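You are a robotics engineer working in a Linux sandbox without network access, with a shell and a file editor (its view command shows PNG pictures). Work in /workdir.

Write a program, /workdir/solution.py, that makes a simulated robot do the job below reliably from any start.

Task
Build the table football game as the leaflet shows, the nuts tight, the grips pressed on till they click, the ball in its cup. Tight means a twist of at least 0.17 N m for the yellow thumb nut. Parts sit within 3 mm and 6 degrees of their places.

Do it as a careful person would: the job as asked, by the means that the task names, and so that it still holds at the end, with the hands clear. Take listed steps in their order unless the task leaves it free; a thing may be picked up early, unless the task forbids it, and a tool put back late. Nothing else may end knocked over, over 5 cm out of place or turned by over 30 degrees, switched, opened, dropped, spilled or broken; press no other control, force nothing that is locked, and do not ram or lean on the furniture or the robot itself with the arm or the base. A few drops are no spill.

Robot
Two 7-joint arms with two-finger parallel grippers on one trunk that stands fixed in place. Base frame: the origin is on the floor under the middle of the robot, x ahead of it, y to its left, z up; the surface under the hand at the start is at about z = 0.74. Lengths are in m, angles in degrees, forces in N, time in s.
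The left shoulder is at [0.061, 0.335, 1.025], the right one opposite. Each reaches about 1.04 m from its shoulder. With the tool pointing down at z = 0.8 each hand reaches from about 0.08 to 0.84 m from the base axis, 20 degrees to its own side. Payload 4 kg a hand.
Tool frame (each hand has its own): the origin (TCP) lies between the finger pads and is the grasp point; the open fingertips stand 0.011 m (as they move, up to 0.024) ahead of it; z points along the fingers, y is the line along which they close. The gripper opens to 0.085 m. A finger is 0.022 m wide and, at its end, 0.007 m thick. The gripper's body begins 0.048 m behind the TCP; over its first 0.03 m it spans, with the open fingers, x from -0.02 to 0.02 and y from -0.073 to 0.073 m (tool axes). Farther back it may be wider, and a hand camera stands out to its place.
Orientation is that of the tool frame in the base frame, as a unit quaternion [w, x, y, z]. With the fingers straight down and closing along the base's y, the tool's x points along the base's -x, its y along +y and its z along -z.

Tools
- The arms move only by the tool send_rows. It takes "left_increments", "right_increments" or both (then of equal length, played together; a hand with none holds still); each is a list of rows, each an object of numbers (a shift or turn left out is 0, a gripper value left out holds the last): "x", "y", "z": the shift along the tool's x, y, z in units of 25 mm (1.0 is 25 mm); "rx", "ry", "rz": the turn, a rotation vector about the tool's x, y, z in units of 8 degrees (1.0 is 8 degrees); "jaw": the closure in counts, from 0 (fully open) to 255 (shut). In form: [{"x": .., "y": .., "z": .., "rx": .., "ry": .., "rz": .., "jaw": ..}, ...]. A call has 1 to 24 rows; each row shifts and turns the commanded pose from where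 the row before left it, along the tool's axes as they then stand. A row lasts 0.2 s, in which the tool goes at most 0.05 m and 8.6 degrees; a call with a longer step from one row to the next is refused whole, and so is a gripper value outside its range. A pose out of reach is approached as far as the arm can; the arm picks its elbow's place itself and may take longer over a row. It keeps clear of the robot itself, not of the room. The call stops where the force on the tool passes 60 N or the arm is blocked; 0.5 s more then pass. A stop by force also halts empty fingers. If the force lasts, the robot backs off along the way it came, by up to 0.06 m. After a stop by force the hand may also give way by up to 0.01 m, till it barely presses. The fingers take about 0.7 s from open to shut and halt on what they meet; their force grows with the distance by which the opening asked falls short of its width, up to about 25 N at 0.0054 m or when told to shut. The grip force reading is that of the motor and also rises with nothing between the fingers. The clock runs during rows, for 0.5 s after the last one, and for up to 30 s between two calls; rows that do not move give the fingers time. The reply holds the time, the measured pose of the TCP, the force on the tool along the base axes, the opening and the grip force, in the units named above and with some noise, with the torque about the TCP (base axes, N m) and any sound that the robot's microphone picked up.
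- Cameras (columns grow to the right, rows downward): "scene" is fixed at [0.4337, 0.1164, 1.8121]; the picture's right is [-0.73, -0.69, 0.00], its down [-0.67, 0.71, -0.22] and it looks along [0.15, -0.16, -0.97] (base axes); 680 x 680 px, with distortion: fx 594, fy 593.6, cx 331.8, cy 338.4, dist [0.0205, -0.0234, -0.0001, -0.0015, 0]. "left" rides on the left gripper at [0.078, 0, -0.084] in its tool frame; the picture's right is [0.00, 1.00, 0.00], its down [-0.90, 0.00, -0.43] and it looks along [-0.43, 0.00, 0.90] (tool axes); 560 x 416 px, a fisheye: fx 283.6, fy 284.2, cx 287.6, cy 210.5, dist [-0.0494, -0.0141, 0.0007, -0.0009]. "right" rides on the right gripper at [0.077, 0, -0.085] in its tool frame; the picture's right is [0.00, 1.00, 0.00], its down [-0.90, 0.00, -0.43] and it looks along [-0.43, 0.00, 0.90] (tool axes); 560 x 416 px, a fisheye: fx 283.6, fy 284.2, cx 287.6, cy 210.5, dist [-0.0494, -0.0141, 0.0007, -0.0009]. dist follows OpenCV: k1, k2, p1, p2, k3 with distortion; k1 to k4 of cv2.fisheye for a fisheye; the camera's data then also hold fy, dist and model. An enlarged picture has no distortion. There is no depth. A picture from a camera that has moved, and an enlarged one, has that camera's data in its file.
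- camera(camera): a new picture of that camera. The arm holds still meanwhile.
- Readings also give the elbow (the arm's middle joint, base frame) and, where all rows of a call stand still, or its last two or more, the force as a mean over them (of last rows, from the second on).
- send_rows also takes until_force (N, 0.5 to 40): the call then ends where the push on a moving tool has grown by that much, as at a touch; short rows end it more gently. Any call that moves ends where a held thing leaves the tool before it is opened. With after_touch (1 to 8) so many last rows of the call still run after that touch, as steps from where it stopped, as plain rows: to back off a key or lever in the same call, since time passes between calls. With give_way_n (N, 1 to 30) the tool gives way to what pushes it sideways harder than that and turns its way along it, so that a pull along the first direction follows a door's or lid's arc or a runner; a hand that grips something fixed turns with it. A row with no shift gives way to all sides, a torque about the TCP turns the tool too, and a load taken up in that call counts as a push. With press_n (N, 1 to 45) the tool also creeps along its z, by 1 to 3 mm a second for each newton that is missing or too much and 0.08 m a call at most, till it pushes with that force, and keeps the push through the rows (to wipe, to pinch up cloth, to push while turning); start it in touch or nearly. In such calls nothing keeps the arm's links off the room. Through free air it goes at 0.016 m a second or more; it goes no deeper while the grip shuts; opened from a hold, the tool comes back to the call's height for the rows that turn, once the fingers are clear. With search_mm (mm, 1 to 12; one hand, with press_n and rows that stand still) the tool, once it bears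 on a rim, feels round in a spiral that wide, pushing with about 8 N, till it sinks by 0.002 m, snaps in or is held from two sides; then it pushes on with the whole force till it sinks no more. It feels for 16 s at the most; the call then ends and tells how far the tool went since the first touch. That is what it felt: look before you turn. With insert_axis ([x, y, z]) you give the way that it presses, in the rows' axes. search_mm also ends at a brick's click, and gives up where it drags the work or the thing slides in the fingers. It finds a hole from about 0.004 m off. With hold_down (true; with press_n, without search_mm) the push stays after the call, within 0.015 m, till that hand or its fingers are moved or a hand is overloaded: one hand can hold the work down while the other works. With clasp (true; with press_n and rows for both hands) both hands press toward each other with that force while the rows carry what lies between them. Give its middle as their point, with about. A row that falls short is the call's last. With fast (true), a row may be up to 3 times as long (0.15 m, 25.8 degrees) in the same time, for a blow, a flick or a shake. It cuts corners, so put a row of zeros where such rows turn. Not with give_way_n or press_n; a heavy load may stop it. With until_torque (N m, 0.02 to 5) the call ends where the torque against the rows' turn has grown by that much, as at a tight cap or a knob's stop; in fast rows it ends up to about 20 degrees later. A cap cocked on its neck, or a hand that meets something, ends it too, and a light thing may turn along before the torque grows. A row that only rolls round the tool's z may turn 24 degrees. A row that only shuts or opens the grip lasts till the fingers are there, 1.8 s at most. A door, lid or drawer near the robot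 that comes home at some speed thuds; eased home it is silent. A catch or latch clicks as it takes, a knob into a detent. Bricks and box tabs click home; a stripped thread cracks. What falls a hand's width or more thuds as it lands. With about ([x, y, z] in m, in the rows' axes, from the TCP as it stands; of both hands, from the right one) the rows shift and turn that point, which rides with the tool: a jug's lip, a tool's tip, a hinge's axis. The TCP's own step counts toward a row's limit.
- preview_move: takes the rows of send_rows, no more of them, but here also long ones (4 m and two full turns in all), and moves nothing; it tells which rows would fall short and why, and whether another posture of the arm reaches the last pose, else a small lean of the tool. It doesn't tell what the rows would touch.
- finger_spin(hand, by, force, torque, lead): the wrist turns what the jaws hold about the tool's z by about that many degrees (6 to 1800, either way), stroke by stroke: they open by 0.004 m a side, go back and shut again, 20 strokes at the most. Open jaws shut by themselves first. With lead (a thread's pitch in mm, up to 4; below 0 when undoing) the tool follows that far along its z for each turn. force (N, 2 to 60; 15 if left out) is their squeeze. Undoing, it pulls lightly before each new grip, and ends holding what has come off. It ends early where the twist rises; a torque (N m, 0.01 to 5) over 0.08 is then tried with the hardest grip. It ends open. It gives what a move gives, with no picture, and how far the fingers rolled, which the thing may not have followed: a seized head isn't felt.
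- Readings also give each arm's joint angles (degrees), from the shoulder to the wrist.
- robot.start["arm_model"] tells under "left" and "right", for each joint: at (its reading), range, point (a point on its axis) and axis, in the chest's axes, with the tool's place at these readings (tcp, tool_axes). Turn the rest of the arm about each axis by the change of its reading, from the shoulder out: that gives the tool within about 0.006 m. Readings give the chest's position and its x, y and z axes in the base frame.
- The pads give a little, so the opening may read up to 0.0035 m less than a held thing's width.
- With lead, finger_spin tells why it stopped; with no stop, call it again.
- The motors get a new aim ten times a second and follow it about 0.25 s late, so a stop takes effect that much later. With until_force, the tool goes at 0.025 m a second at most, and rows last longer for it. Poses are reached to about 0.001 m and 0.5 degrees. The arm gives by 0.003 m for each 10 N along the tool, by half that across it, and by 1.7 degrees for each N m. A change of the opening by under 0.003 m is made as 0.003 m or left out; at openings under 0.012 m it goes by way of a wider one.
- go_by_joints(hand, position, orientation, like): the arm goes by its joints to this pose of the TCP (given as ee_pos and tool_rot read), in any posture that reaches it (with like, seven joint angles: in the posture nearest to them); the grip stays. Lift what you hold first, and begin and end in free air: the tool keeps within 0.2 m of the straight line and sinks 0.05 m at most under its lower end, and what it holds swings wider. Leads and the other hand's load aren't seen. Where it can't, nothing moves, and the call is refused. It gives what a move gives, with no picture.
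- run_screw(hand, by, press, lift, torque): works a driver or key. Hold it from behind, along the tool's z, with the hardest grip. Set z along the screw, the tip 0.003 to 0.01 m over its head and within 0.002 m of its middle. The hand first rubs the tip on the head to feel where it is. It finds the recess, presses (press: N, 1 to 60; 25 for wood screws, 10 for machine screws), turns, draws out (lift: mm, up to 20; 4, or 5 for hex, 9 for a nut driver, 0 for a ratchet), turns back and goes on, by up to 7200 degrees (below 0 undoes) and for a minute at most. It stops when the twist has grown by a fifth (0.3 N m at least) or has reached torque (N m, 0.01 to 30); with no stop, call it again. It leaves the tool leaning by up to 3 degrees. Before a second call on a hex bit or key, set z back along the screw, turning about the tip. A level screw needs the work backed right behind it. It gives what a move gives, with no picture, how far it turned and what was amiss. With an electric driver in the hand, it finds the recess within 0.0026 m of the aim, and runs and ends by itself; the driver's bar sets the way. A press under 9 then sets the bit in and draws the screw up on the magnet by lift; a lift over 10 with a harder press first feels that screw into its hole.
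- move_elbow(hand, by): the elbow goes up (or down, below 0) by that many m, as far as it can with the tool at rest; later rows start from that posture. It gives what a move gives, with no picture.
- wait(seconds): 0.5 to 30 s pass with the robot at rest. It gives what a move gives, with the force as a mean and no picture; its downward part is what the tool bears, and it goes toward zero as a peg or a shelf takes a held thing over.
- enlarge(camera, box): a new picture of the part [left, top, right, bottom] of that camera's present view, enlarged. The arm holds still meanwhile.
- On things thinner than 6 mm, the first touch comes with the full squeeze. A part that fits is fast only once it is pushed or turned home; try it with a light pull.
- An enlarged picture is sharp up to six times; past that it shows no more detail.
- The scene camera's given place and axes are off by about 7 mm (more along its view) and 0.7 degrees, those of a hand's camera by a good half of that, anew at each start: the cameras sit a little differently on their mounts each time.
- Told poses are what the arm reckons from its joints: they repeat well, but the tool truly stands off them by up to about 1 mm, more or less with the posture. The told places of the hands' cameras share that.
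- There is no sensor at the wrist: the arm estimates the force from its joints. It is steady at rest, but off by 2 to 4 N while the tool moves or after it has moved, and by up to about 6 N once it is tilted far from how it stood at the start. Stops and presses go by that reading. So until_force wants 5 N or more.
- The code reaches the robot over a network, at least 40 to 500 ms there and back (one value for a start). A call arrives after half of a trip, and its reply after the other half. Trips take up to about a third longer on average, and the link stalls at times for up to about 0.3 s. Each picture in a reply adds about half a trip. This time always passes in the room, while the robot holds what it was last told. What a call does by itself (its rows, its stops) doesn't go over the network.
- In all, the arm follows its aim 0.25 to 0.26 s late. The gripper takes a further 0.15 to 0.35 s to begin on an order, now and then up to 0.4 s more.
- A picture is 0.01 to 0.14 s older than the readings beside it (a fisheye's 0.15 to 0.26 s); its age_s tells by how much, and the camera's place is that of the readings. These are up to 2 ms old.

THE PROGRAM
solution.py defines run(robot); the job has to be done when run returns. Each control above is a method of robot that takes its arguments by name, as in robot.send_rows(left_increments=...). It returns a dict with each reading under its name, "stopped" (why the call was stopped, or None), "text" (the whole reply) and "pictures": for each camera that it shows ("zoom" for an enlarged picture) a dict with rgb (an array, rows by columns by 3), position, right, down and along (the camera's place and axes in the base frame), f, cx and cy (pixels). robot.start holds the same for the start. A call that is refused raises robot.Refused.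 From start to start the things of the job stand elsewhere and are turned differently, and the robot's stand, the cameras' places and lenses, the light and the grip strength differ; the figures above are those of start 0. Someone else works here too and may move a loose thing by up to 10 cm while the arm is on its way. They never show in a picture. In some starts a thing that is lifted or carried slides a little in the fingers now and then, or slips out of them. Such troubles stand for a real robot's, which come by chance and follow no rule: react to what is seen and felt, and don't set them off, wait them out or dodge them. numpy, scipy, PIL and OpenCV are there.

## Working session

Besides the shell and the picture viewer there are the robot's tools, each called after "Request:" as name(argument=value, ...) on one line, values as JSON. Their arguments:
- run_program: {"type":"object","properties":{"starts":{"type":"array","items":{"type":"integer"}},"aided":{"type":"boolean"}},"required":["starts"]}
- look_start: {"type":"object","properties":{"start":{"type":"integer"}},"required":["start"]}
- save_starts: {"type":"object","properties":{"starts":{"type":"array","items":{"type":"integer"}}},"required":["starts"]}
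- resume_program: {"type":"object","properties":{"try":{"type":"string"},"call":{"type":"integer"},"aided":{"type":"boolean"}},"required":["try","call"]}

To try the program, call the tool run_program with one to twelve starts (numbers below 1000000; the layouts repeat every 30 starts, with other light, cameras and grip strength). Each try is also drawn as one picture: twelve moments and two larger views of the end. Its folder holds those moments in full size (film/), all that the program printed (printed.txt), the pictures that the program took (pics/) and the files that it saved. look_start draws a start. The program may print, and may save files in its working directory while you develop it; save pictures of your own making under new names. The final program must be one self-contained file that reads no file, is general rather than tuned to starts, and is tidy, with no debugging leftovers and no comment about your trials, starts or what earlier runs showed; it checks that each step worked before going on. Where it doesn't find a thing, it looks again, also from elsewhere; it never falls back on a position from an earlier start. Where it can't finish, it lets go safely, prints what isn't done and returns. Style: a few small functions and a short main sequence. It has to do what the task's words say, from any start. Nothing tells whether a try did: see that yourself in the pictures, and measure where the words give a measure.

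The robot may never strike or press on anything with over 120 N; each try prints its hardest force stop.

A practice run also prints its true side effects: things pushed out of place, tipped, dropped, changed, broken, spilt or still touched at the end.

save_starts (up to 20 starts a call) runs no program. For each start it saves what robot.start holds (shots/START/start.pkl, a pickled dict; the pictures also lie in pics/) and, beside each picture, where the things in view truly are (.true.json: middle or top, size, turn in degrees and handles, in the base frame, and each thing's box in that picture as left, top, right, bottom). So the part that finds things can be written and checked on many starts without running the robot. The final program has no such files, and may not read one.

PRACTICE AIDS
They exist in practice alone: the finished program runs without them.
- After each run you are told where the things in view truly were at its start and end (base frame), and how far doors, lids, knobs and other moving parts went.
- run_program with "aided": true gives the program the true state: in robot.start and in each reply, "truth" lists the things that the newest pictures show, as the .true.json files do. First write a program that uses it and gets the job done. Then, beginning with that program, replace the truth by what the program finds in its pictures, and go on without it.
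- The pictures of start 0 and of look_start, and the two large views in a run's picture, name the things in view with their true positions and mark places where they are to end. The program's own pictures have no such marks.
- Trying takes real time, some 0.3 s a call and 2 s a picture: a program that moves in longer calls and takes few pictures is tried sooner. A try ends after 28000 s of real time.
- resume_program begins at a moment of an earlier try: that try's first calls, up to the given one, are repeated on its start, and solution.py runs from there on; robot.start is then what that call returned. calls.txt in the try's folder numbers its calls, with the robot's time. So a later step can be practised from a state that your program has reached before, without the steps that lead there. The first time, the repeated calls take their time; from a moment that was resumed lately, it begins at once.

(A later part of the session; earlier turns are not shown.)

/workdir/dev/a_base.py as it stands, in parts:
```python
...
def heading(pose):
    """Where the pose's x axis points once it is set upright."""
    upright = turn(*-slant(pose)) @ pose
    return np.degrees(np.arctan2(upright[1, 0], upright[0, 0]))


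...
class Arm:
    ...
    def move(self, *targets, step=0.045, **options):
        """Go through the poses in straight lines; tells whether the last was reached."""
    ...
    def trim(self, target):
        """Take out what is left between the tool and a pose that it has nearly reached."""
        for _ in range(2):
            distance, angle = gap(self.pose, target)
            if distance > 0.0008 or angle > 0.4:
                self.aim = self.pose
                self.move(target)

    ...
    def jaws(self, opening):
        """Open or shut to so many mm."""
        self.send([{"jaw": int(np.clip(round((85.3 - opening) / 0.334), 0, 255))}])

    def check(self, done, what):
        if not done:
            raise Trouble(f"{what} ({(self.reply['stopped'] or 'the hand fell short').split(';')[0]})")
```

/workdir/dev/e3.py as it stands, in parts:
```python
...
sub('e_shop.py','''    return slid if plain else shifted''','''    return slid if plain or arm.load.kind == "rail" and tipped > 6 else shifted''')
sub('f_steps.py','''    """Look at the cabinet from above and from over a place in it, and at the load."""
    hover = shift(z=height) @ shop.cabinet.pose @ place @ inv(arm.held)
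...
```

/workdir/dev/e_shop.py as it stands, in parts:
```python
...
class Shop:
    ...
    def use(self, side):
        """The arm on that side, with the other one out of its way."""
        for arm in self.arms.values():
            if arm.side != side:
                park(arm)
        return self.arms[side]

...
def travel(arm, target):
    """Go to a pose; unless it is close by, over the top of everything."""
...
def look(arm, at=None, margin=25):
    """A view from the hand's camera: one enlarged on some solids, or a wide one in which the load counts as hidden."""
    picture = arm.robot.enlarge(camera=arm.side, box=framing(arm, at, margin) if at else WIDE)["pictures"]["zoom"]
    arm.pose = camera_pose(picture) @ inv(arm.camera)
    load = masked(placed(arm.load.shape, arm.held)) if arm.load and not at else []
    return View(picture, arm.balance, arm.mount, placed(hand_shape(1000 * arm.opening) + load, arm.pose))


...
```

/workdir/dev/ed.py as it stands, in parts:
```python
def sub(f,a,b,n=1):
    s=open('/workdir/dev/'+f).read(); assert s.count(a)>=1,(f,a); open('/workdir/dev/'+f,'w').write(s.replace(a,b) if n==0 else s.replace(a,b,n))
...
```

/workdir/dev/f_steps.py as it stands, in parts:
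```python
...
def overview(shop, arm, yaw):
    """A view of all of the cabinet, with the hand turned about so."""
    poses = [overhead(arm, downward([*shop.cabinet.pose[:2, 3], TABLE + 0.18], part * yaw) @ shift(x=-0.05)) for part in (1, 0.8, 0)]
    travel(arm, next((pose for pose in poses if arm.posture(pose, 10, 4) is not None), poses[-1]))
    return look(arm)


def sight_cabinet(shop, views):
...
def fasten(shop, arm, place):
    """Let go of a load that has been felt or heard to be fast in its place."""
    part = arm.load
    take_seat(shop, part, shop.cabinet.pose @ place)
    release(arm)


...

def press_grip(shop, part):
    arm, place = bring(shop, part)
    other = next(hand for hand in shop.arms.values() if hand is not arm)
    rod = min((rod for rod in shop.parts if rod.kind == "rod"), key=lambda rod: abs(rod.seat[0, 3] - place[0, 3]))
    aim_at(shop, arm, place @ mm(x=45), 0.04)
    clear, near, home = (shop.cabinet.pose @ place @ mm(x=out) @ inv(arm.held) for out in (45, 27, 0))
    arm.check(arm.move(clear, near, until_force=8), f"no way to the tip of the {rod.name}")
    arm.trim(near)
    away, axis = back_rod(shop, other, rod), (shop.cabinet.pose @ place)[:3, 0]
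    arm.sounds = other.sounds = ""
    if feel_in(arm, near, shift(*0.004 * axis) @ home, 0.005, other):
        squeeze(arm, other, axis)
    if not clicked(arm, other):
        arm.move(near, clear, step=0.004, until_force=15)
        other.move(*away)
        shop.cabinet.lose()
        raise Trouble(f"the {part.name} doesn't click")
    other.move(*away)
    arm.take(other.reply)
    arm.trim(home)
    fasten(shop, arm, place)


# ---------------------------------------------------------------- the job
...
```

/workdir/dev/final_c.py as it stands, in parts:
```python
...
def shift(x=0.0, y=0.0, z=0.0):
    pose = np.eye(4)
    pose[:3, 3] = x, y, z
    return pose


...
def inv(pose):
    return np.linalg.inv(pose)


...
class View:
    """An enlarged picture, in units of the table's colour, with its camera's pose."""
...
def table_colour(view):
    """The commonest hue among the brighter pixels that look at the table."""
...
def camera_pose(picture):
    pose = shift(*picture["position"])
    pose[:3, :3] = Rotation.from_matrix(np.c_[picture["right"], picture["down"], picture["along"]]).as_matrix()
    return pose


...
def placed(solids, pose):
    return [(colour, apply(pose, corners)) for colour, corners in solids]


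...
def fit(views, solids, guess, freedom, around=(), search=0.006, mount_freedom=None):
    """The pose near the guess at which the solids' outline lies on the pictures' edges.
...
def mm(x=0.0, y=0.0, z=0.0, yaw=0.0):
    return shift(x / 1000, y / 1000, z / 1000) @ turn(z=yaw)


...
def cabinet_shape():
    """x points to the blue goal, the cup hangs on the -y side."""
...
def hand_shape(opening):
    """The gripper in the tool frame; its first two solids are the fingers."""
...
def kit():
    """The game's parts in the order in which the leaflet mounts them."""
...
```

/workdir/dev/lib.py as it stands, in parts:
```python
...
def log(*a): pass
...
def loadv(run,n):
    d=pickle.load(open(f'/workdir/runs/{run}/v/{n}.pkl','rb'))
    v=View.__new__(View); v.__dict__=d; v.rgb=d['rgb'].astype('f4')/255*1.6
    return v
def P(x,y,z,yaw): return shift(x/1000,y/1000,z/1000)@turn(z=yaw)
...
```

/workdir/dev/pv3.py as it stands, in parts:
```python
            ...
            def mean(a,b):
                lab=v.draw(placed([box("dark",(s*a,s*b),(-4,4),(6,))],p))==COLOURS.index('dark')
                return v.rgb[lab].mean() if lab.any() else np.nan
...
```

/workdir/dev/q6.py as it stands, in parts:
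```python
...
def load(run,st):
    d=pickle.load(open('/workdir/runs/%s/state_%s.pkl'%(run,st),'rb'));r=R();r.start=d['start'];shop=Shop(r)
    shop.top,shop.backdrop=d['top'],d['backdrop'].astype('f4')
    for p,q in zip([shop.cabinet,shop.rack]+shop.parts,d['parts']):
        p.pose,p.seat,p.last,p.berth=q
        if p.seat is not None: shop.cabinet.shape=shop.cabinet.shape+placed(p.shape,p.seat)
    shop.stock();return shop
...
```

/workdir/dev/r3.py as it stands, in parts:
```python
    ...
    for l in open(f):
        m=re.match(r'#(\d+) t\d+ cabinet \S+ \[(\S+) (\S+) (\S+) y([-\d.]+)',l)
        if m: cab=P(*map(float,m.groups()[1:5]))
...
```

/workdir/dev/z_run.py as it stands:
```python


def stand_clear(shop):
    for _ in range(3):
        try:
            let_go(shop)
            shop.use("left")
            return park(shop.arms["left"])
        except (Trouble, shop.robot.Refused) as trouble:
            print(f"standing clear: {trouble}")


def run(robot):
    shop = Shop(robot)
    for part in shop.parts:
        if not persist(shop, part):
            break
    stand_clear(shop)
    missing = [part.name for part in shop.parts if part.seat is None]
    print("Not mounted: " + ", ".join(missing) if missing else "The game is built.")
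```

View /workdir/dev/v.png

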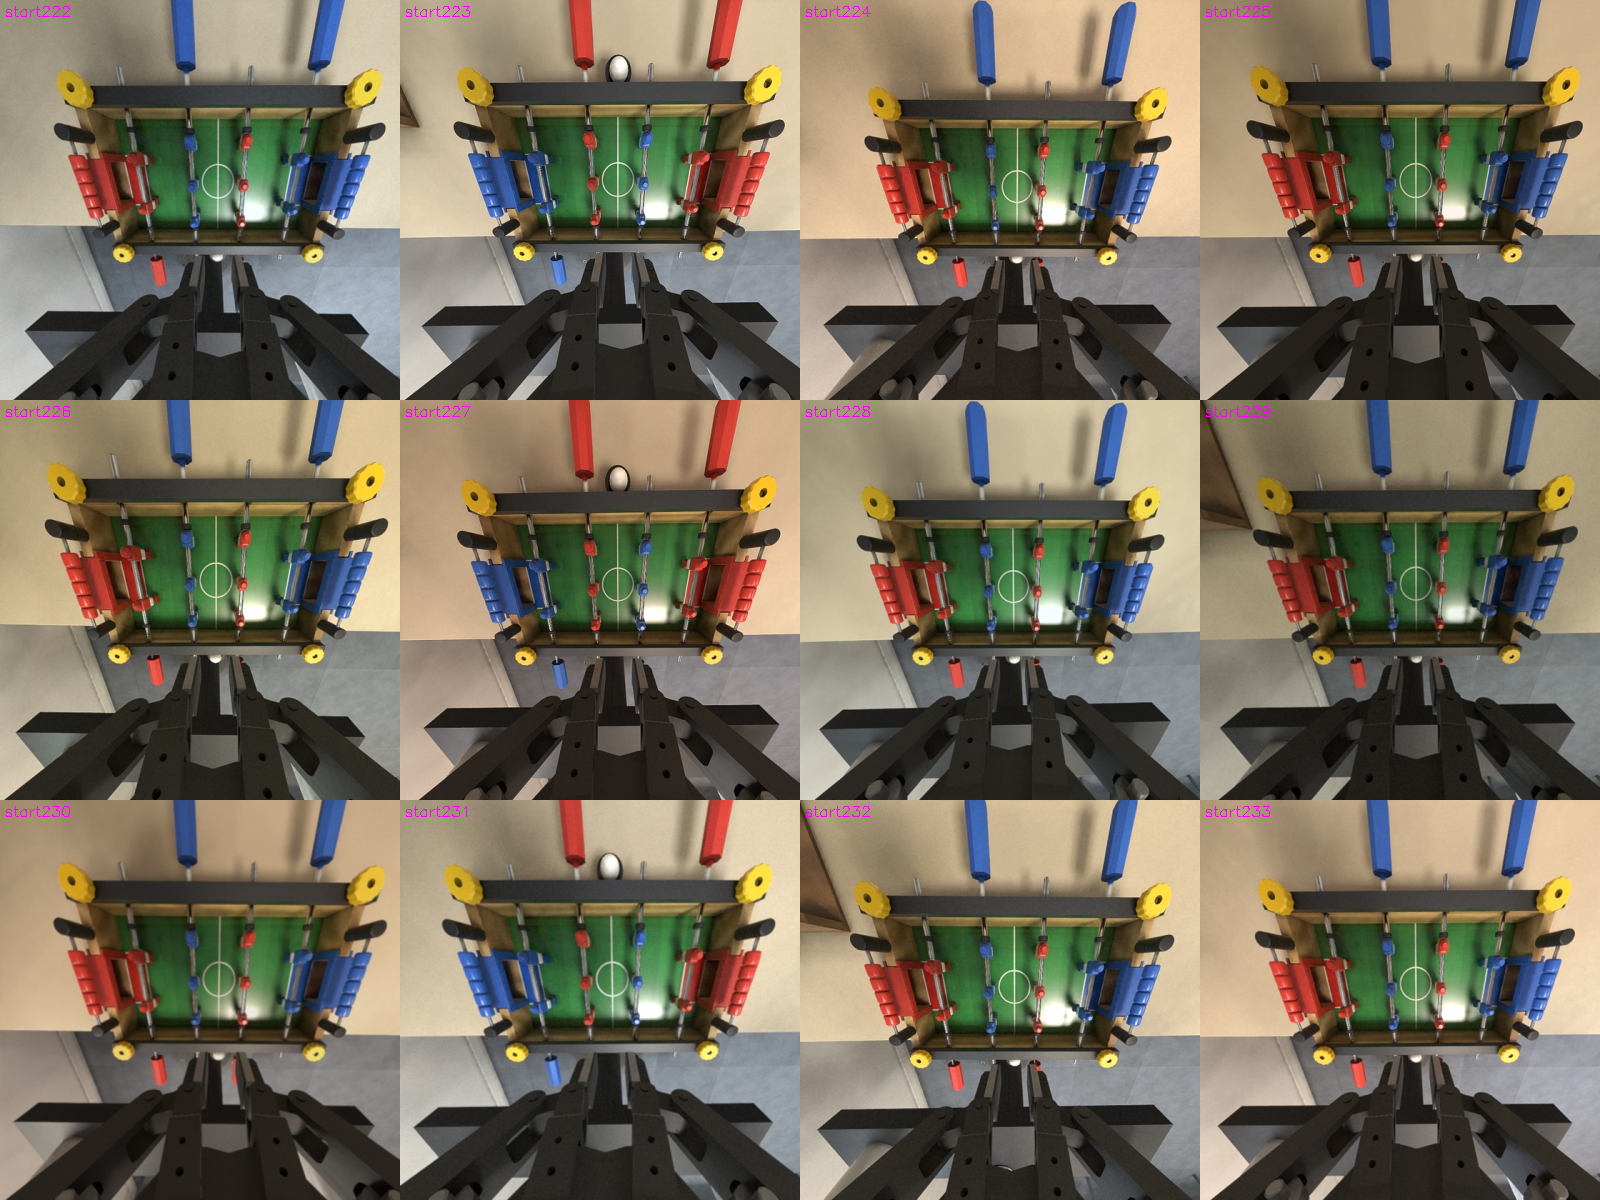

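```bash
cd /workdir; ls runs/049_start226 runs/049_start226/film | head -40; cat runs/049_start226/printed.txt; ls runs/049_start226/pics | grep -v "zoom" | head -20; cat dev/sumry.sh
```

```text
runs/049_start226:
calls.txt
film
film.png
pics
printed.txt
solution.py

runs/049_start226/film:
00_0s.png
01_61s.png
02_145s.png
03_225s.png
04_350s.png
05_543s.png
06_834s.png
07_1089s.png
08_1353s.png
09_1658s.png
10_2112s.png
11_2580s.png
red goal: the fingers missed the top rail
top rail: the top rail slipped out of the fingers
The game is built.
000_left.json
000_left.png
000_right.json
000_right.png
000_scene.json
000_scene.png
#!/bin/bash
for d in /workdir/runs/$1_*; do echo "== ${d##*_} $(tail -1 $d/log.txt | cut -c1-60)"; grep -E "TROUBLE" $d/log.txt | cut -c1-130; done
```

```bash
cd /workdir/dev; cat > r5.py <<'E'
import numpy as np
# order: 4 rods, red goal, red bar, rail, blue goal, blue bar, rail, ball, 4 grips (mm), from the replies of run 049
D={222:[534,47,557,-20,535,-85,558,-151,545,105,545,93,632,-53,547,-210,547,-199,459,-53,439,-53,409,-86,685,-150,408,45,683,-19],
223:[521,-158,501,-91,525,-26,502,40,510,-216,510,-205,426,-58,516,99,515,87,598,-61,621,-62,648,-160,376,43,651,-28,374,-89],
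224:[502,43,525,-24,502,-90,523,-157,514,101,514,89,426,-56,511,-214,511,-203,598,-58,405,-56,375,-89,650,-157,376,43,652,-25],
225:[504,46,527,-20,503,-86,526,-152,516,104,516,93,429,-52,514,-210,515,-199,601,-54,408,-53,378,47,654,-21,377,-86,653,-152],
226:[540,41,560,-23,539,-89,564,-155,545,101,546,89,462,-57,551,-213,552,-202,635,-54,440,-57,413,40,690,-152,412,-93,687,-21],
227:[522,-152,499,-86,523,-20,500,46,511,-210,510,-199,598,-54,513,104,513,93,426,-52,620,-55,648,-153,374,47,650,-20,373,-84],
228:[501,37,523,-29,497,-95,519,-160,513,95,513,84,595,-64,506,-219,507,-207,424,-60,402,-60,371,-93,645,-163,375,40,649,-32],
229:[501,40,524,-26,500,-92,522,-160,514,98,513,88,425,-59,508,-217,510,-205,597,-61,404,-58,373,-91,649,-160,375,41,651,-28],
230:[498,45,522,-20,500,-87,523,-152,509,104,509,93,424,-55,512,-211,512,-199,596,-54,403,-55,371,44,650,-151,373,-88,649,-19],
231:[525,-153,502,-86,526,-20,501,46,512,-211,513,-199,427,-54,514,104,514,92,599,-54,622,-54,652,-153,375,45,652,-21,376,-85],
232:[501,41,523,-25,499,-91,520,-157,513,100,513,89,424,-57,508,-215,508,-203,596,-59,403,-56,373,-89,647,-159,374,43,649,-27],
233:[499,45,522,-21,499,-87,523,-153,510,103,510,92,425,-55,511,-212,511,-200,597,-53,404,-54,373,-89,650,-153,372,44,648,-21]}
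R={}
for k,v in D.items():
    p=np.array(v,float).reshape(-1,2);c=p[4:10].mean(0);x=p[7]-p[4]+p[8]-p[5];x/=np.linalg.norm(x);q=(p-c)@np.c_[x,[-x[1],x[0]]]
    q[[6,9]]=q[[6,9]][np.argsort(q[[6,9],1])];q[11:]=q[11:][np.argsort(q[11:,0])];R[k]=q
m=np.median(list(R.values()),0);print(m.round(1).tolist())
for k,q in R.items(): print(k,'rods along',(q-m)[:4,1].round(1),'worst of rest',np.linalg.norm((q-m)[4:11],axis=1).max().round(1),'grips',np.linalg.norm((q-m)[11:],axis=1).round(1))
E
python3 r5.py; grep -n "rod" ../shots/0/pics/000_scene.true.json | head -5
```

```text
[[-98.9, -11.2], [-33.0, 12.1], [33.2, -11.0], [98.9, 11.9], [-157.3, 0.1], [-146.0, 0.1], [0.0, -86.2], [157.3, -0.1], [145.9, 0.2], [0.3, 85.8], [0.2, -107.3], [-98.7, -137.5], [-32.7, 138.6], [33.7, -137.7], [98.7, 138.7]]
222 rods along [ 0.1 -0.7 -0.1 -0.3] worst of rest 0.9 grips [0.3 1.2 1.6 0.7]
223 rods along [ 1.  -1.1 -0.9  0.4] worst of rest 1.7 grips [0.2 0.7 0.3 0.8]
224 rods along [-0.1  0.3  1.  -0.2] worst of rest 0.6 grips [0.2 0.9 0.7 0.1]
225 rods along [-0.4 -0.4 -1.  -0.5] worst of rest 0.6 grips [0.7 0.1 0.3 0.5]
226 rods along [4.7 0.1 0.8 1.7] worst of rest 1.8 grips [3.9 0.7 0.8 0.9]
227 rods along [0.3 0.5 0.1 0.8] worst of rest 1.6 grips [0.5 0.6 0.5 0.1]
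228 rods along [ 0.5  0.6 -1.  -0.4] worst of rest 0.8 grips [0.7 0.1 0.5 1.3]
229 rods along [-0.4  0.3  0.3  0.5] worst of rest 1.4 grips [0.4 1.  0.1 0.7]
230 rods along [-0.1 -0.1  0.3 -0.2] worst of rest 0.9 grips [1.  0.7 0.7 0.1]
231 rods along [-1.1 -1.1 -1.7  0.8] worst of rest 1.5 grips [1.8 1.8 1.  0.8]
232 rods along [ 0.3  0.1  0.2 -0.5] worst of rest 0.9 grips [0.6 0.5 0.9 0.6]
233 rods along [-0.1 -0.6 -0.8  0.2] worst of rest 1.3 grips [0.9 1.2 0.7 0.6]
1:{"time_s": 0.0, "things": [{"name": "football cabinet", "centre": [0.683, -0.043, 0.784], "size": [0.362, 0.214, 0.088], "yaw": -88.0, "tilt": 0, "foot_top_z": [0.74, 0.828], "box": [190, 211, 391, 408]}, {"name": "red defence rod", "centre": [0.663, 0.234, 0.783], "size": [0.011, 0.06, 0.247], "yaw": -90.0, "tilt": 90, "foot_top_z": [0.753, 0.812], "box": [142, 381, 245, 482]}, {"name": "blue attack rod", "centre": [0.686, 0.194, 0.783], "size": [0.011, 0.06, 0.247], "yaw": 90.0, "tilt": 90, "foot_top_z": [0.753, 0.812], "box": [151, 356, 242, 447]}, {"name": "red attack rod", "centre": [0.663, 0.326, 0.783], "size": [0.011, 0.06, 0.247], "yaw": -90.0, "tilt": 90, "foot_top_z": [0.753, 0.812], "box": [103, 420, 207, 524]}, {"name": "blue defence rod", "centre": [0.686, 0.286, 0.783], "size": [0.011, 0.06, 0.247], "yaw": 90.0, "tilt": 90, "foot_top_z": [0.753, 0.812], "box": [111, 395, 214, 496]}, {"name": "red goal", "centre": [0.89, -0.215, 0.766], "size": [0.042, 0.074, 0.052], "yaw": 156.0, "tilt": 0, "foot_top_z": [0.74, 0.792], "box": [258, 157, 300, 201]}, {"name": "red score bar", "centre": [0.501, -0.505, 0.757], "size": [0.014, 0.118, 0.035], "yaw": -135.0, "tilt": 0, "foot_top_z": [0.74, 0.775], "box": [522, 173, 542, 237]}, {"name": "top rail", "centre": [0.464, -0.017, 0.746], "size": [0.304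, 0.014, 0.012], "yaw": 95.0, "tilt": 0, "foot_top_z": [0.74, 0.752], "box": [331, 337, 429, 471]}, {"name": "blue goal", "centre": [0.548, -0.305, 0.766], "size": [0.042, 0.074, 0.052], "yaw": 161.0, "tilt": 0, "foot_top_z": [0.74, 0.792], "box": [422, 237, 469, 281]}, {"name": "blue score bar", "centre": [0.464, -0.246, 0.757], "size": [0.014, 0.118, 0.035], "yaw": -31.0, "tilt": 0, "foot_top_z": [0.74, 0.775], "box": [428, 300, 493, 327]}, {"name": "top rail", "centre": [0.533, -0.057, 0.746], "size": [0.304, 0.014, 0.012], "yaw": -92.0, "tilt": 0, "foot_top_z": [0.74, 0.752], "box": [331, 303, 422, 391]}, {"name": "small ball", "centre": [0.573, 0.26, 0.795], "size": [0.019, 0.019, 0.019], "yaw": -90.0, "tilt": 0, "foot_top_z": [0.786, 0.805], "box": [214, 473, 226, 485]}, {"name": "red rod grip", "centre": [0.788, -0.298, 0.749], "size": [0.02, 0.02, 0.05], "yaw": -80.0, "tilt": 90, "foot_top_z": [0.736, 0.762], "box": [336, 177, 362, 198]}, {"name": "blue rod grip", "centre": [0.712, -0.348, 0.749], "size": [0.02, 0.02, 0.05], "yaw": 60.0, "tilt": 90, "foot_top_z": [0.736, 0.762], "box": [387, 181, 404, 208]}, {"name": "red rod grip", "centre": [0.622, -0.45, 0.749], "size": [0.02, 0.02, 0.05], "yaw": -70.0, "tilt": 90, "foot_top_z": [0.736, 0.762], "box": [450, 178, 478, 196]}, {"name": "blue rod grip", "centre": [0.529, -0.41, 0.749], "size": [0.02, 0.02, 0.05], "yaw": 81.0, "tilt": 90, "foot_top_z": [0.736, 0.762], "box": [477, 219, 501, 245]}]}
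```

View /workdir/runs/049_start226/film.png

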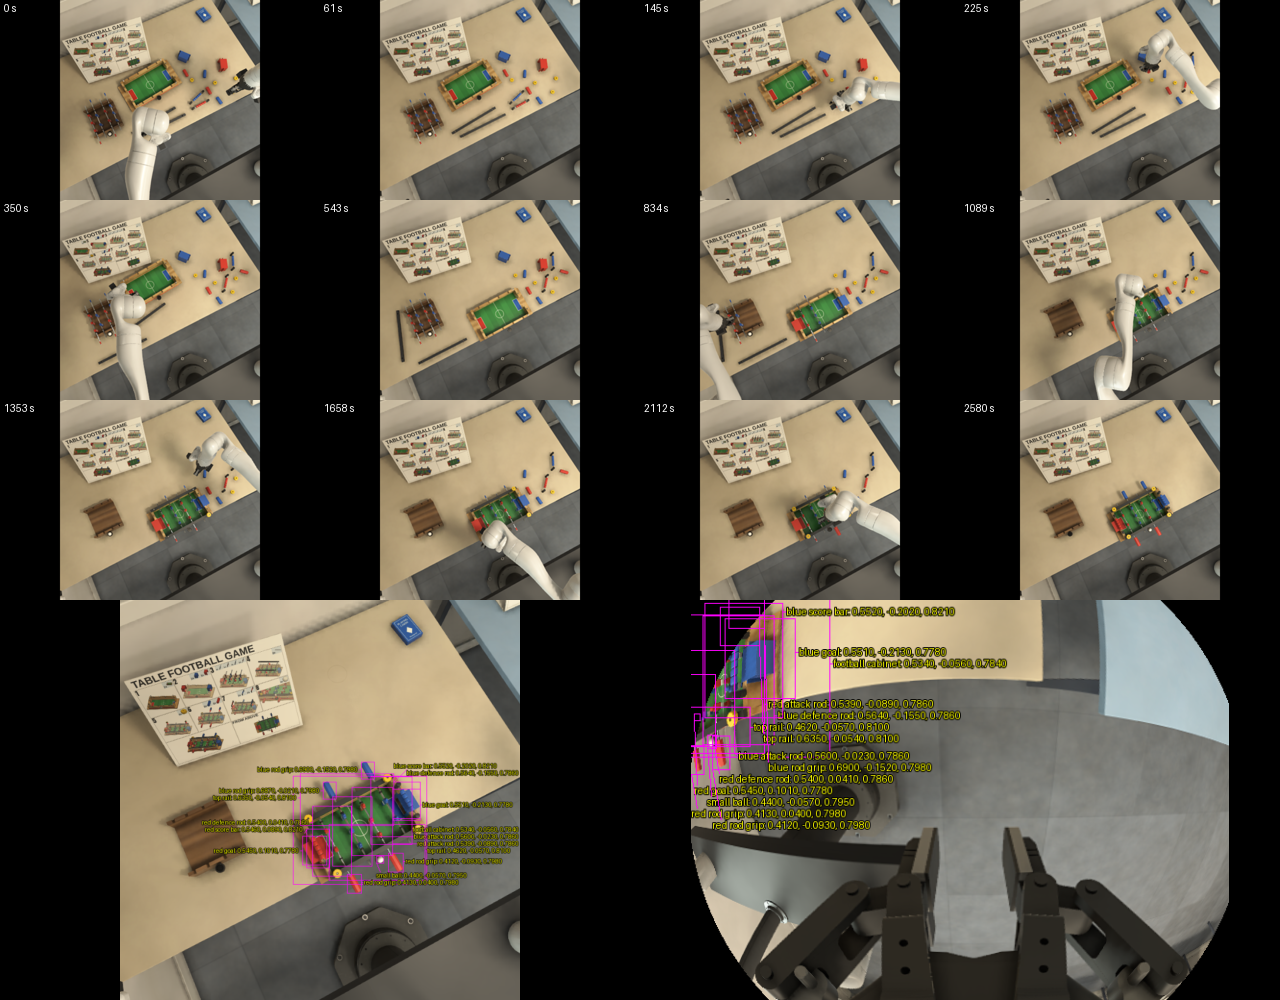

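```bash
cd /workdir; grep -n "finger_spin" runs/049_start226/calls.txt | tail -1 | cut -c1-200; tail -260 runs/049_start226/calls.txt | cut -c1-150 | head -20; cat dev/p.py dev/pc.py; sed -n '/^class Arm/,$p' dev/a_base.py
```

```text
618:618 2006.2 s finger_spin
674 2113.6 s send_rows
675 2113.7 s enlarge
676 2117.1 s send_rows
677 2117.3 s enlarge
678 2117.7 s enlarge
679 2119.3 s send_rows
680 2122.3 s send_rows
681 2123.7 s send_rows
682 2125.2 s send_rows
683 2126.1 s send_rows
684 2130.8 s send_rows
685 2134.3 s send_rows
686 2135.7 s send_rows
687 2137.2 s send_rows
688 2139.3 s send_rows
689 2140.8 s send_rows
690 2142.3 s send_rows
691 2144.6 s send_rows
692 2146.0 s send_rows
693 2147.5 s send_rows
# p.py RUN cols size N... : montage of a run's zoom pictures
import sys,cv2,numpy as np,json
run=sys.argv[1];cols=int(sys.argv[2]);S=int(sys.argv[3]);ims=[]
for n in sys.argv[4:]:
    f=f'/workdir/runs/{run}/pics/{int(n):03d}_zoom'
    im=cv2.imread(f+'.png');j=json.load(open(f+'.json'))
    im=np.clip((im/255*1.2)**0.8*255,0,255).astype('u1')
    im=cv2.resize(im,(S,S),interpolation=cv2.INTER_AREA);cv2.putText(im,n+' %.2f %.2f %.2f'%tuple(j['position']),(4,16),0,0.5,(255,0,255),1);ims.append(im)
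while len(ims)%cols: ims.append(ims[0]*0)
cv2.imwrite('/workdir/dev/v.png',np.vstack([np.hstack(ims[i:i+cols]) for i in range(0,len(ims),cols)]))
import sys,glob,os
d='/workdir/runs/'+sys.argv[1]
calls=[l.split() for l in open(d+'/calls.txt')]
en=[c[0] for c in calls if c[3]=='enlarge']
pics=sorted(int(os.path.basename(f).split('_')[0]) for f in glob.glob(d+'/pics/*_zoom.png'))
m=dict(zip(pics,en));print(len(pics),len(en),{p:m[int(p)] for p in sys.argv[2:]})
class Arm:
    def __init__(self, robot, side):
        self.robot, self.side = robot, side
        self.sign = 1 if side == "left" else -1
        model, start = robot.start["arm_model"][side], robot.start
        chest = shift(*start["chest position"])
        chest[:3, :3] = np.transpose(start["chest axes"])
        self.points = apply(chest, model["point"])
        self.axes = np.array(model["axis"]) @ chest[:3, :3].T
        self.zero, self.limits = np.array(model["at"]), np.array(model["range"])
        self.shoulder = self.points[1]
        self.load, self.held, self.source, self.sounds = None, None, None, ""
        self.take(start)
        self.home = self.aim = self.pose
        self.lens = start["pictures"][side]
        self.camera = inv(self.pose) @ camera_pose(self.lens)
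        self.balance, self.mount, self.fitness = np.ones(3), np.eye(4), 0.5
        self.skews, self.barred = [np.zeros(3)], []

    def take(self, reply):
        self.reply = reply
        self.sounds += "".join(line for line in reply.get("text", "").splitlines() if line.startswith("heard"))
        w, x, y, z = reply[self.side + "_tool_rot"]
        self.pose = shift(*reply[self.side + "_ee_pos"])
        self.pose[:3, :3] = Rotation.from_quat([x, y, z, w]).as_matrix()
        self.joints = np.array(reply[self.side + "_joint angles"])
        self.force = np.array(reply[self.side + "_force"])
        self.opening = reply[self.side + "_opening"]
        return reply

    def forward(self, joints):
        """The tool's pose at these joint angles, and its Jacobian."""
        chain, points, axes = np.eye(4), [], []
        for point, axis, angle in zip(self.points, self.axes, joints - self.zero):
            points.append(apply(chain, point))
            axes.append(chain[:3, :3] @ axis)
            link = turn(*axis * angle)
            link[:3, 3] = point - link[:3, :3] @ point
            chain = chain @ link
        pose = chain @ self.home
        return pose, np.vstack([np.cross(axes, pose[:3, 3] - points).T, np.transpose(axes)])

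    def posture(self, pose, bend=22.0, margin=8.0):
        """Joint angles that reach the pose with the elbow up and a little out and the wrist off the room's walls, or None."""
        wrist = apply(pose, [0, 0, -0.31]) - self.shoulder
        if not 0.3 < np.linalg.norm(wrist) < 0.735 or abs(wrist[1] + self.shoulder[1]) > SIDEWAYS:
            return None
        bearing = np.degrees(np.arctan2(wrist[1], wrist[0]))
        roll = self.sign * wrap(bearing - heading(pose))
        joints = np.array([-self.sign * bearing - 10, 45, -20, 65, 15, 75, roll])
        free = [0, 1, 3, 4, 5, 6]
        for _ in range(30):
            now, jacobian = self.forward(joints)
            error = np.r_[pose[:3, 3] - now[:3, 3], np.radians(rotvec(pose @ inv(now)))]
            if np.abs(error).max() < 2e-4:
                joints = wrap(joints)
                inside = (joints > self.limits[:, 0] + margin) & (joints < self.limits[:, 1] - margin)
                return joints if inside.all() and joints[3] > bend else None
            step = np.degrees(np.linalg.lstsq(jacobian[:, free], error, rcond=1e-3)[0])
            joints[free] += step * min(1, 20 / np.abs(step).max())
        return None

    def rows(self, target, step, swing=8.0):
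        """Rows along a straight line, turning the way round that the wrist allows; a long load is kept level."""
        start = self.aim
        spin = wrap(heading(target) - heading(start))
        if abs(spin) > 45 and (joints := self.posture(target, 0, 0)) is not None:
            wanted = -self.sign * (joints - self.joints)[[0, 6]].sum()
            spin = wanted + wrap(spin - wanted)
        level = bool(self.load and radius(self.load.shape) > 0.1)
        first, final = (slant(turn(z=-level * heading(pose)) @ pose) for pose in (start, target))
        way, lean = target[:3, 3] - start[:3, 3], final - first
        count = int(max(1, np.ceil(np.linalg.norm(way) / step), np.ceil((abs(spin) + np.linalg.norm(lean)) / swing)))
        rows, last = [], start
        for part in np.arange(1, count + 1) / count:
            yaw, tilt = turn(z=heading(start) + spin * part), turn(*first + lean * part)
            pose = (yaw @ tilt if level else tilt @ yaw) @ turn(x=180)
            pose[:3, 3] = start[:3, 3] + way * part
            change, last = inv(last) @ pose, pose
            values = np.r_[change[:3, 3] / 0.025, rotvec(change) / 8]
            rows.append(dict(zip(("x", "y", "z", "rx", "ry", "rz"), values.tolist())))
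        return rows

    def send(self, rows, **options):
        reply = self.take(self.robot.send_rows(**{self.side + "_increments": rows}, **options))
        if self.load and (self.opening < 0.002 or "left the tool" in (reply["stopped"] or "")):
            part, self.load, self.aim = self.load, None, self.pose
            part.last = self.pose @ self.held
            raise Trouble(f"the {part.name} slipped out of the fingers")
        return reply

    def move(self, *targets, step=0.045, **options):
        """Go through the poses in straight lines; tells whether the last was reached."""
        rows = []
        for target in targets:
            rows += self.rows(target, min(step, 0.025) if self.load else step)
            self.aim = target
        rows += [] if options else [{}] * 3
        for first in range(0, len(rows), 24):
            if self.send(rows[first:first + 24], **options)["stopped"]:
                break
        if not self.reply["stopped"] and not self.arrived():
            self.send([{}] * 8)
        arrived = self.arrived() and not self.reply["stopped"]
        self.aim = shift(*0.5 * (self.pose - self.aim)[:3, 3]) @ self.aim if arrived else self.pose
        return arrived

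    def arrived(self):
        distance, angle = gap(self.pose, self.aim)
        return distance < 0.005 and angle < 2.5

    def swing(self, target):
        """Go by the joints, into the usual posture; tells whether the robot did."""
        x, y, z, w = Rotation.from_matrix(target[:3, :3]).as_quat()
        try:
            self.take(self.robot.go_by_joints(hand=self.side, position=target[:3, 3].tolist(),
                                              orientation=[w, x, y, z], like=self.posture(target, 0, 0).tolist()))
        except self.robot.Refused:
            return False
        self.aim = self.pose if self.reply["stopped"] else target
        return not self.reply["stopped"]

    def trim(self, target):
        """Take out what is left between the tool and a pose that it has nearly reached."""
        for _ in range(2):
            distance, angle = gap(self.pose, target)
            if distance > 0.0008 or angle > 0.4:
                self.aim = self.pose
                self.move(target)

    def regain(self, reply):
        """Go back to the aim after giving way to the other hand, whose reply tells how far."""
        target = self.aim
        self.take(reply)
        self.aim = self.pose
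        self.move(target)

    def push(self, way):
        """Shift the aim, however far the tool follows it."""
        target = shift(*way) @ self.aim
        self.send(self.rows(target, 0.002) + [{}])
        self.aim = self.pose if self.reply["stopped"] else target

    def jaws(self, opening):
        """Open or shut to so many mm."""
        self.send([{"jaw": int(np.clip(round((85.3 - opening) / 0.334), 0, 255))}])

    def check(self, done, what):
        if not done:
            raise Trouble(f"{what} ({(self.reply['stopped'] or 'the hand fell short').split(';')[0]})")
```

```bash
cd /workdir/dev; cat > r6.py <<'E'
exec(open('/workdir/dev/lib.py').read())
exec(open('/workdir/dev/r5.py').read().split("m=np.median")[0])
import json,glob
M=np.median(list(R.values()),0)
parts=kit();rods=[p for p in parts if p.kind=='rod']
def pic(run,n):
    f=f'/workdir/runs/{run}/pics/{n:03d}_zoom';j=json.load(open(f+'.json'));j['rgb']=cv2.imread(f+'.png')[:,:,::-1].astype('f4');return j
def nums(run): return sorted(int(os.path.basename(f).split('_')[0]) for f in glob.glob(f'/workdir/runs/{run}/pics/*_zoom.png'))
def cabpose(k):
    p=np.array(D[k],float).reshape(-1,2);c=p[4:10].mean(0);x=p[7]-p[4];return P(*c,740,np.degrees(np.arctan2(x[1],x[0])))
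def view(run,n,bal):
    j=pic(run,n);side=np.eye(4)
    tool=camera_pose(j)@inv(CAM)
    return View(j,bal,np.eye(4),placed(hand_shape(30),tool))
st=pickle.load(open('/workdir/shots/0/start.pkl','rb'))
w,x,y,z=st['right_tool_rot'];T=shift(*st['right_ee_pos']);T[:3,:3]=Rotation.from_quat([x,y,z,w]).as_matrix();CAM=inv(T)@camera_pose(st['pictures']['right'])
def measure(v,cab,mounted):
    shape=[s for p,seat in mounted for s in placed(p.shape,seat)]
    for search in (0.015,0.006,0.003):
        cab,share,_=fit([v],cabinet_shape(),cab,[6,6,6,1.5,1.5,4],placed(shape,cab),search)
    out=[]
    for r in rods:
        around=placed(cabinet_shape()+[s for p,seat in mounted if p is not r for s in placed(p.shape,seat)],cab)
        home=cab@r.seats[0]
        pose,sh,_=fit([v],r.shape,home,[6,0.5,0.3,5,0.3,0.3],around,0.008)
        out.append(((inv(cab)@pose)[1,3]*1000,sh))
    return share,np.array(out)
base=[(p,p.seats[0]) for p in parts[:6]]+[(parts[6],s) for s in parts[6].seats]
if __name__=='__main__':
  for k in D:
    run=f'049_start{k}';ns=nums(run);bal=table_colour(View(pic(run,ns[5]),np.ones(3),np.eye(4)))
    sh,o=measure(view(run,ns[-1],bal),cabpose(k),base)
    print(k,round(sh,2),'seen',o[:,0].round(1),'share',o[:,1].round(2),'true',(R[k]-M)[:4,1].round(1))
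  k=226;run=f'049_start{k}';ns=nums(run);bal=table_colour(View(pic(run,ns[5]),np.ones(3),np.eye(4)))
  en=[l.split()[0] for l in open(f'/workdir/runs/{run}/calls.txt') if 'enlarge' in l]
  for n,c in list(zip(ns,en))[-75:]:
    j=pic(run,n)
    if np.linalg.norm(np.array(j['position'][:2])-[.548,-.056])<.15 and j['position'][2]>.97 and j['f']<420:
        sh,o=measure(view(run,n,bal),cabpose(k),base);print(n,c,round(sh,2),o[:,0].round(1),o[:,1].round(2))
E
python3 r6.py
```

```text
222 0.69 seen [ 0.8 -1.1  0.3 -0.2] share [0.7  0.69 0.85 0.54] true [ 0.1 -0.7 -0.1 -0.3]
223 0.72 seen [2.1 1.1 0.7 1.9] share [0.52 0.92 0.68 0.73] true [ 1.  -1.1 -0.9  0.4]
224 0.54 seen [0.5 1.1 1.  0.4] share [0.62 0.66 0.75 0.51] true [-0.1  0.3  1.  -0.2]
225 0.5 seen [0.3 0.1 0.4 0.3] share [0.71 0.64 0.54 0.38] true [-0.4 -0.4 -1.  -0.5]
226 0.51 seen [-2.6 -6.  -6.  -5.9] share [0.77 0.54 0.45 0.35] true [4.7 0.1 0.8 1.7]
227 0.62 seen [0.8 1.  1.  1.3] share [0.55 0.83 0.66 0.7 ] true [0.3 0.5 0.1 0.8]
228 0.44 seen [1.1 0.5 0.1 0.9] share [0.73 0.67 0.78 0.54] true [ 0.5  0.6 -1.  -0.4]
229 0.64 seen [-0.3  0.2 -0.4  0.5] share [0.73 0.7  0.84 0.52] true [-0.4  0.3  0.3  0.5]
230 0.39 seen [-0.6 -0.2  0.4  0.4] share [0.66 0.67 0.62 0.37] true [-0.1 -0.1  0.3 -0.2]
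231 0.71 seen [0.1 0.  0.  1.2] share [0.27 0.8  0.6  0.66] true [-1.1 -1.1 -1.7  0.8]
232 0.54 seen [0.5 0.7 1.  0.9] share [0.72 0.66 0.88 0.51] true [ 0.3  0.1  0.2 -0.5]
233 0.57 seen [-1.  -1.6 -1.3 -0.4] share [0.76 0.64 0.81 0.55] true [-0.1 -0.6 -0.8  0.2]
548 498 0.39 [-1.  -0.3 -0.4 -0. ] [0.83 0.57 0.51 0.27]
549 499 0.27 [-0.8  0.4 -3.4  0.8] [0.62 0.51 0.58 0.52]
559 508 0.41 [ 8.9  1.8 -0.8 -1.3] [0.31 0.32 0.18 0.15]
560 509 0.49 [ 0.7  0.2 -0.7  1.9] [0.73 0.78 0.61 0.68]
562 511 0.51 [-1.6 -2.7 -4.2 -1.7] [0.62 0.82 0.72 0.38]
576 525 0.59 [ 0.4 -0.4  0.5  2.2] [0.4  0.21 0.32 0.76]
609 554 0.41 [-8.  -2.8 -2.7  0.4] [0.49 0.2  0.28 0.4 ]
643 586 0.72 [-1.9 -2.2 -2.4 -0.4] [0.79 0.83 0.88 0.8 ]
668 609 0.65 [-2.4 -2.4 -2.5 -0.4] [0.8  0.84 0.9  0.77]
693 632 0.59 [ 0.2 -0.  -0.2  1.3] [0.8  0.96 0.8  0.78]
737 675 0.53 [-0.6 -0.1 -0.3  1.3] [0.81 0.76 0.38 0.67]
850 787 0.69 [ 4.4 -0.3  0.2  1.3] [0.69 0.85 0.87 0.8 ]
889 825 0.74 [ 1.8 -1.6 -1.2  0.1] [0.69 0.68 0.2  0.35]
934 869 0.7 [ 2.4 -1.9 -0.6  0.4] [0.72 0.44 0.29 0.38]
946 881 0.59 [ 2.7 -0.8  0.   0.8] [0.75 0.44 0.39 0.36]
957 892 0.68 [ 3.1 -1.  -0.9 -0.2] [0.73 0.73 0.66 0.51]
969 904 0.66 [4.4 0.  0.1 0.9] [0.75 0.66 0.72 0.56]
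983 918 0.53 [-2.1 -6.6 -6.4 -5.7] [0.68 0.5  0.84 0.58]
995 930 0.51 [-2.6 -6.  -6.  -5.9] [0.77 0.54 0.45 0.35]
```

```bash
cd /workdir/dev; cat > r7.py <<'E'
exec(open('/workdir/dev/lib.py').read())
import glob,re
parts=kit();rods=[p for p in parts if p.kind=='rod'];allv=[]
for f in sorted(glob.glob('/workdir/runs/04[01]*/log.txt')):
    run=f.split('/')[3]
    if not os.path.isdir(f'/workdir/runs/{run}/v'): continue
    have=sorted(int(x[:-4]) for x in os.listdir(f'/workdir/runs/{run}/v'));L=open(f).read().split('\n');res=[]
    for i,l in enumerate(L):
        m=re.match(r'#(\d+) t\d+ cabinet \S+ \[(\S+) (\S+) (\S+) y([-\d.]+)',l)
        if m and i+1<len(L) and re.search('hold .* grip',L[i+1]):
            cab=P(*map(float,m.groups()[1:5]));k=have.index(int(m[1]));vs=[loadv(run,n) for n in have[k-1:k+1]]
            rod=min(rods,key=lambda r:abs((inv(cab)@vs[1].tool)[0,3]-r.seats[0][0,3]));out=[]
            for r in rods:
                seat=cab@r.seats[0]
                pose,sh,_=fit(vs,r.shape,seat,[8,0.5,0.3,5,0.3,0.3],placed(cabinet_shape(),cab),0.008)
                a=(inv(seat)@pose)[0,3]*1000
                out.append(('%.1f*' if r is rod else '%.1f')%a)
                if r is rod:
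                    s2=seat@mm(x=5);p2=fit(vs,r.shape,s2,[8,0.5,0.3,5,0.3,0.3],placed(cabinet_shape(),cab),0.008)[0]
                    s3=seat@mm(x=-7);p3=fit(vs,r.shape,s3,[8,0.5,0.3,5,0.3,0.3],placed(cabinet_shape(),cab),0.008)[0]
                    allv.append((a,sh,(inv(pose)@p2)[0,3]*1000,(inv(pose)@p3)[0,3]*1000))
            res.append(' '.join(out))
    print(run[4:],' | '.join(res))
A=np.array(allv);print(len(A),np.percentile(np.abs(A),[0,5,50,95,100],axis=0))
E
python3 r7.py
```

```text
start174 -1.3* 0.9 -0.6 1.1 | -0.2 2.1 -1.2* 2.2 | 0.4 0.5 2.0 1.2* | 1.0 0.4* 2.9 -1.0
start175 -1.2 1.7 -1.0* 0.8 | -1.2* 1.4 1.3 0.4 | 0.2 1.2 1.7 0.2* | 0.4 0.7* 1.8 -0.2
start176 -0.4 -0.4 0.6* 0.9 | -0.6* -0.0 -0.7 0.5 | 1.0 -0.8 -0.0 0.4* | 1.3 -1.1* 0.0 0.2
start177 -1.4 0.8 -0.6* 0.6 | -0.9* 0.6 -0.5 -0.0 | -0.2 -0.2 -0.2 0.0* | 0.1 -0.2* -0.2 2.5
start178 -1.9 1.5 -1.3* 1.7 | -1.8* 1.6 -0.8 1.1 | 1.1 0.4 0.0 1.5* | 0.8 0.8* -0.0 1.9
start179 
start180 -1.3 1.5 -0.2* 2.3 | -1.2* 1.0 1.1 2.0 | 0.4 0.1 1.7 2.1* | 0.5 0.4* 1.3 0.8
start181 -1.7 1.2 -1.1* 1.6 | -1.6* 0.7 0.8 1.1 | 0.1 -0.2 1.0 1.2* | -0.0 -0.2* 1.1 -0.4
start182 -1.0 0.6 -1.5* 0.9 | -0.5* 1.5 3.5 0.7 | 5.0 -0.0 4.8 0.4* | 4.8 0.3* 4.6 0.2
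start183 -1.2 2.1 -1.2* 1.4 | -0.7* 1.4 0.9 0.8 | -0.8 1.2 1.0 0.9* | -0.7 1.2* 1.1 2.2
start184 0.3 0.1 0.8* 1.4 | 1.0* 0.3 -0.1 0.7 | 0.2 -0.8 0.7 0.7* | -0.0 -0.9* 0.8 0.4
start185 -2.2 2.5 -0.2* 3.1 | -1.7* 2.0 -0.1 3.0 | 0.2 1.6 -0.1 2.5* | 0.2 1.6* 0.2 0.9
start186 -1.9 1.0 -0.8* 0.9 | -1.1* 0.8 -0.3 0.1 | 0.2 0.2 -0.2 0.2* | 0.2 0.0* -0.2 1.4
start187 -0.5 1.6 -0.2* 0.2 | -0.4* 1.1 -0.2 -0.4 | 0.1 0.4 0.0 0.0* | -0.3 0.5* -0.0 -0.1
start188 0.5 0.8 -0.5* 0.6 | 1.3* 1.1 -0.4 -0.1 | 0.8 -0.4 0.8 -0.0* | 0.7 -0.4* 0.9 0.3
start189 -0.7* -0.7 -0.5 -0.1 | -0.4 -0.1 -0.4* 0.0 | 0.1 -1.2 -1.2 -0.3* | 0.0 -0.6* -0.7 1.6
start190 -1.0 2.5 -1.1* 1.6 | -0.5* 1.9 -0.1 1.2 | -1.7 1.4 0.4 1.2* | -1.4 1.5* 0.3 1.1
start191 -1.0 1.4 -0.8* 1.3 | -0.6* 0.6 -0.1 0.9 | -0.1 0.3 -0.2 0.9* | -0.3 0.2* -0.1 0.0
start192 -1.2 1.5 -0.7* 1.7 | -0.7* 0.7 0.7 1.4 | 0.2 0.4 0.9 1.2* | 0.3 0.4* 0.9 -0.6
start193 -0.9* 0.9 0.0 0.2 | 0.1 1.2 -0.4* 0.8 | 0.3 0.3 0.5 0.4* | 0.6 0.9* 1.0 -2.1
start194 -0.3 0.6 -0.2* 0.3 | 0.4* -0.2 0.3 -0.0 | -0.4 -0.3 0.5 -0.3* | -0.4 -0.2* 0.2 0.4
start195 -0.1 0.7 0.9* 0.8 | 0.4* 0.2 -0.4 -0.0 | -0.1 -0.4 0.4 0.3* | 0.0 -0.5* 0.1 1.0
start196 -2.2 0.8 -1.0* 1.4 | -1.8* 0.5 0.3 1.2 | -0.1 -0.0 0.1 1.4* | 0.2 0.0* 0.4 0.2
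start197 -0.9* -0.2 -0.0 0.1 | -1.4 0.5 -0.7* 0.8 | -1.2 -0.5 0.4 0.2* | -0.8 -0.8* 0.5 1.4
92 [[0.01 0.61 0.   0.  ]
 [0.11 0.71 0.   0.01]
 [0.69 0.79 0.03 0.03]
 [1.68 0.89 0.13 0.11]
 [2.55 0.94 0.22 0.21]]
```

```bash
cd /workdir/dev; mkdir -p bak11; cp a_base.py b_vision.py c_models.py d_find.py e_shop.py f_steps.py z_run.py bak11/; python3 - <<'E'
exec(open('ed.py').read())
sub('f_steps.py','''def press_grip(shop, part):''','''def centre_rod(shop, arm, rod, grasp):
    """Slide a rod by its grip until it is seen in the middle of its travel; the grasp is in the cabinet's frame."""
    for _ in range(3):
        views = [look(shop.use(arm.side)), overview(shop, arm, heading(arm.aim))]
        sight_cabinet(shop, views)
        seat, bare = shop.cabinet.pose @ rod.seat, placed(cabinet_shape(), shop.cabinet.pose)
        pose, share, _ = fit(views, rod.shape, seat, [8, 0.5, 0.3, 5, 0.3, 0.3], bare, 0.008)
        astray = seat[:3, 0] * (inv(seat) @ pose)[0, 3]
        log("astray", rod.name, share, 1000 * (inv(seat) @ pose)[0, 3])
        if share < 0.4 or np.linalg.norm(astray) < 0.0018:
            return
        tool = shift(*astray) @ shop.cabinet.pose @ grasp
        travel(arm, tool @ shift(z=-0.06))
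        arm.check(arm.move(tool, until_force=8), f"no way down to the grip of the {rod.name}")
        arm.trim(tool)
        arm.jaws(0)
        arm.trim(shift(*-astray) @ arm.pose)
        arm.jaws(28)
        arm.move(arm.aim @ shift(z=-0.06))


def press_grip(shop, part):''')
sub('f_steps.py','''    arm.trim(home)
    fasten(shop, arm, place)
''','''    arm.trim(home)
    fasten(shop, arm, place)
    centre_rod(shop, arm, rod, place @ inv(arm.held))
''')
E
cat x4.py; sed -n 686,800p ../runs/049_start226/calls.txt | awk '{printf "%s:%s ", $1, substr($4,1,2)}'; ls ../shots | tr '\n' ' '
```

```text
MAXT=9
def run(robot):
    shop=Shop(Spy(robot))
    for i,p in enumerate(shop.parts):
        if not persist(shop,p): return
        save(shop,str(i))
    for a in shop.arms.values(): park(a)
    log('DONE')
686:se 687:se 688:se 689:se 690:se 691:se 692:se 693:se 694:se 695:se 696:se 697:se 698:se 699:se 700:se 701:se 702:se 703:se 704:se 705:se 706:se 707:se 708:se 709:se 710:se 711:se 712:se 713:se 714:se 715:se 716:se 717:se 718:se 719:se 720:se 721:se 722:se 723:se 724:se 725:se 726:se 727:se 728:se 729:se 730:se 731:se 732:se 733:se 734:se 735:se 736:se 737:se 738:se 739:se 740:se 741:se 742:se 743:se 744:se 745:se 746:se 747:se 748:se 749:se 750:se 751:se 752:se 753:se 754:se 755:se 756:se 757:se 758:se 759:se 760:se 761:se 762:se 763:se 764:se 765:se 766:se 767:se 768:se 769:se 770:se 771:se 772:se 773:se 774:se 775:se 776:se 777:se 778:en 779:se 780:se 781:se 782:se 783:se 784:se 785:en 786:se 787:en 788:se 789:en 790:en 791:se 792:se 793:se 794:se 795:se 796:se 797:se 798:se 799:se 800:se 0 1 10 11 12 13 14 15 16 17 18 19 2 20 21 216 217 22 23 24 25 26 27 28 29 3 4 5 6 7 8 9 
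```

Request:
save_starts(starts=[226])

```text
shots/226: start.pkl, pics/000_scene.true.json, pics/000_right.true.json, pics/000_left.true.json
```

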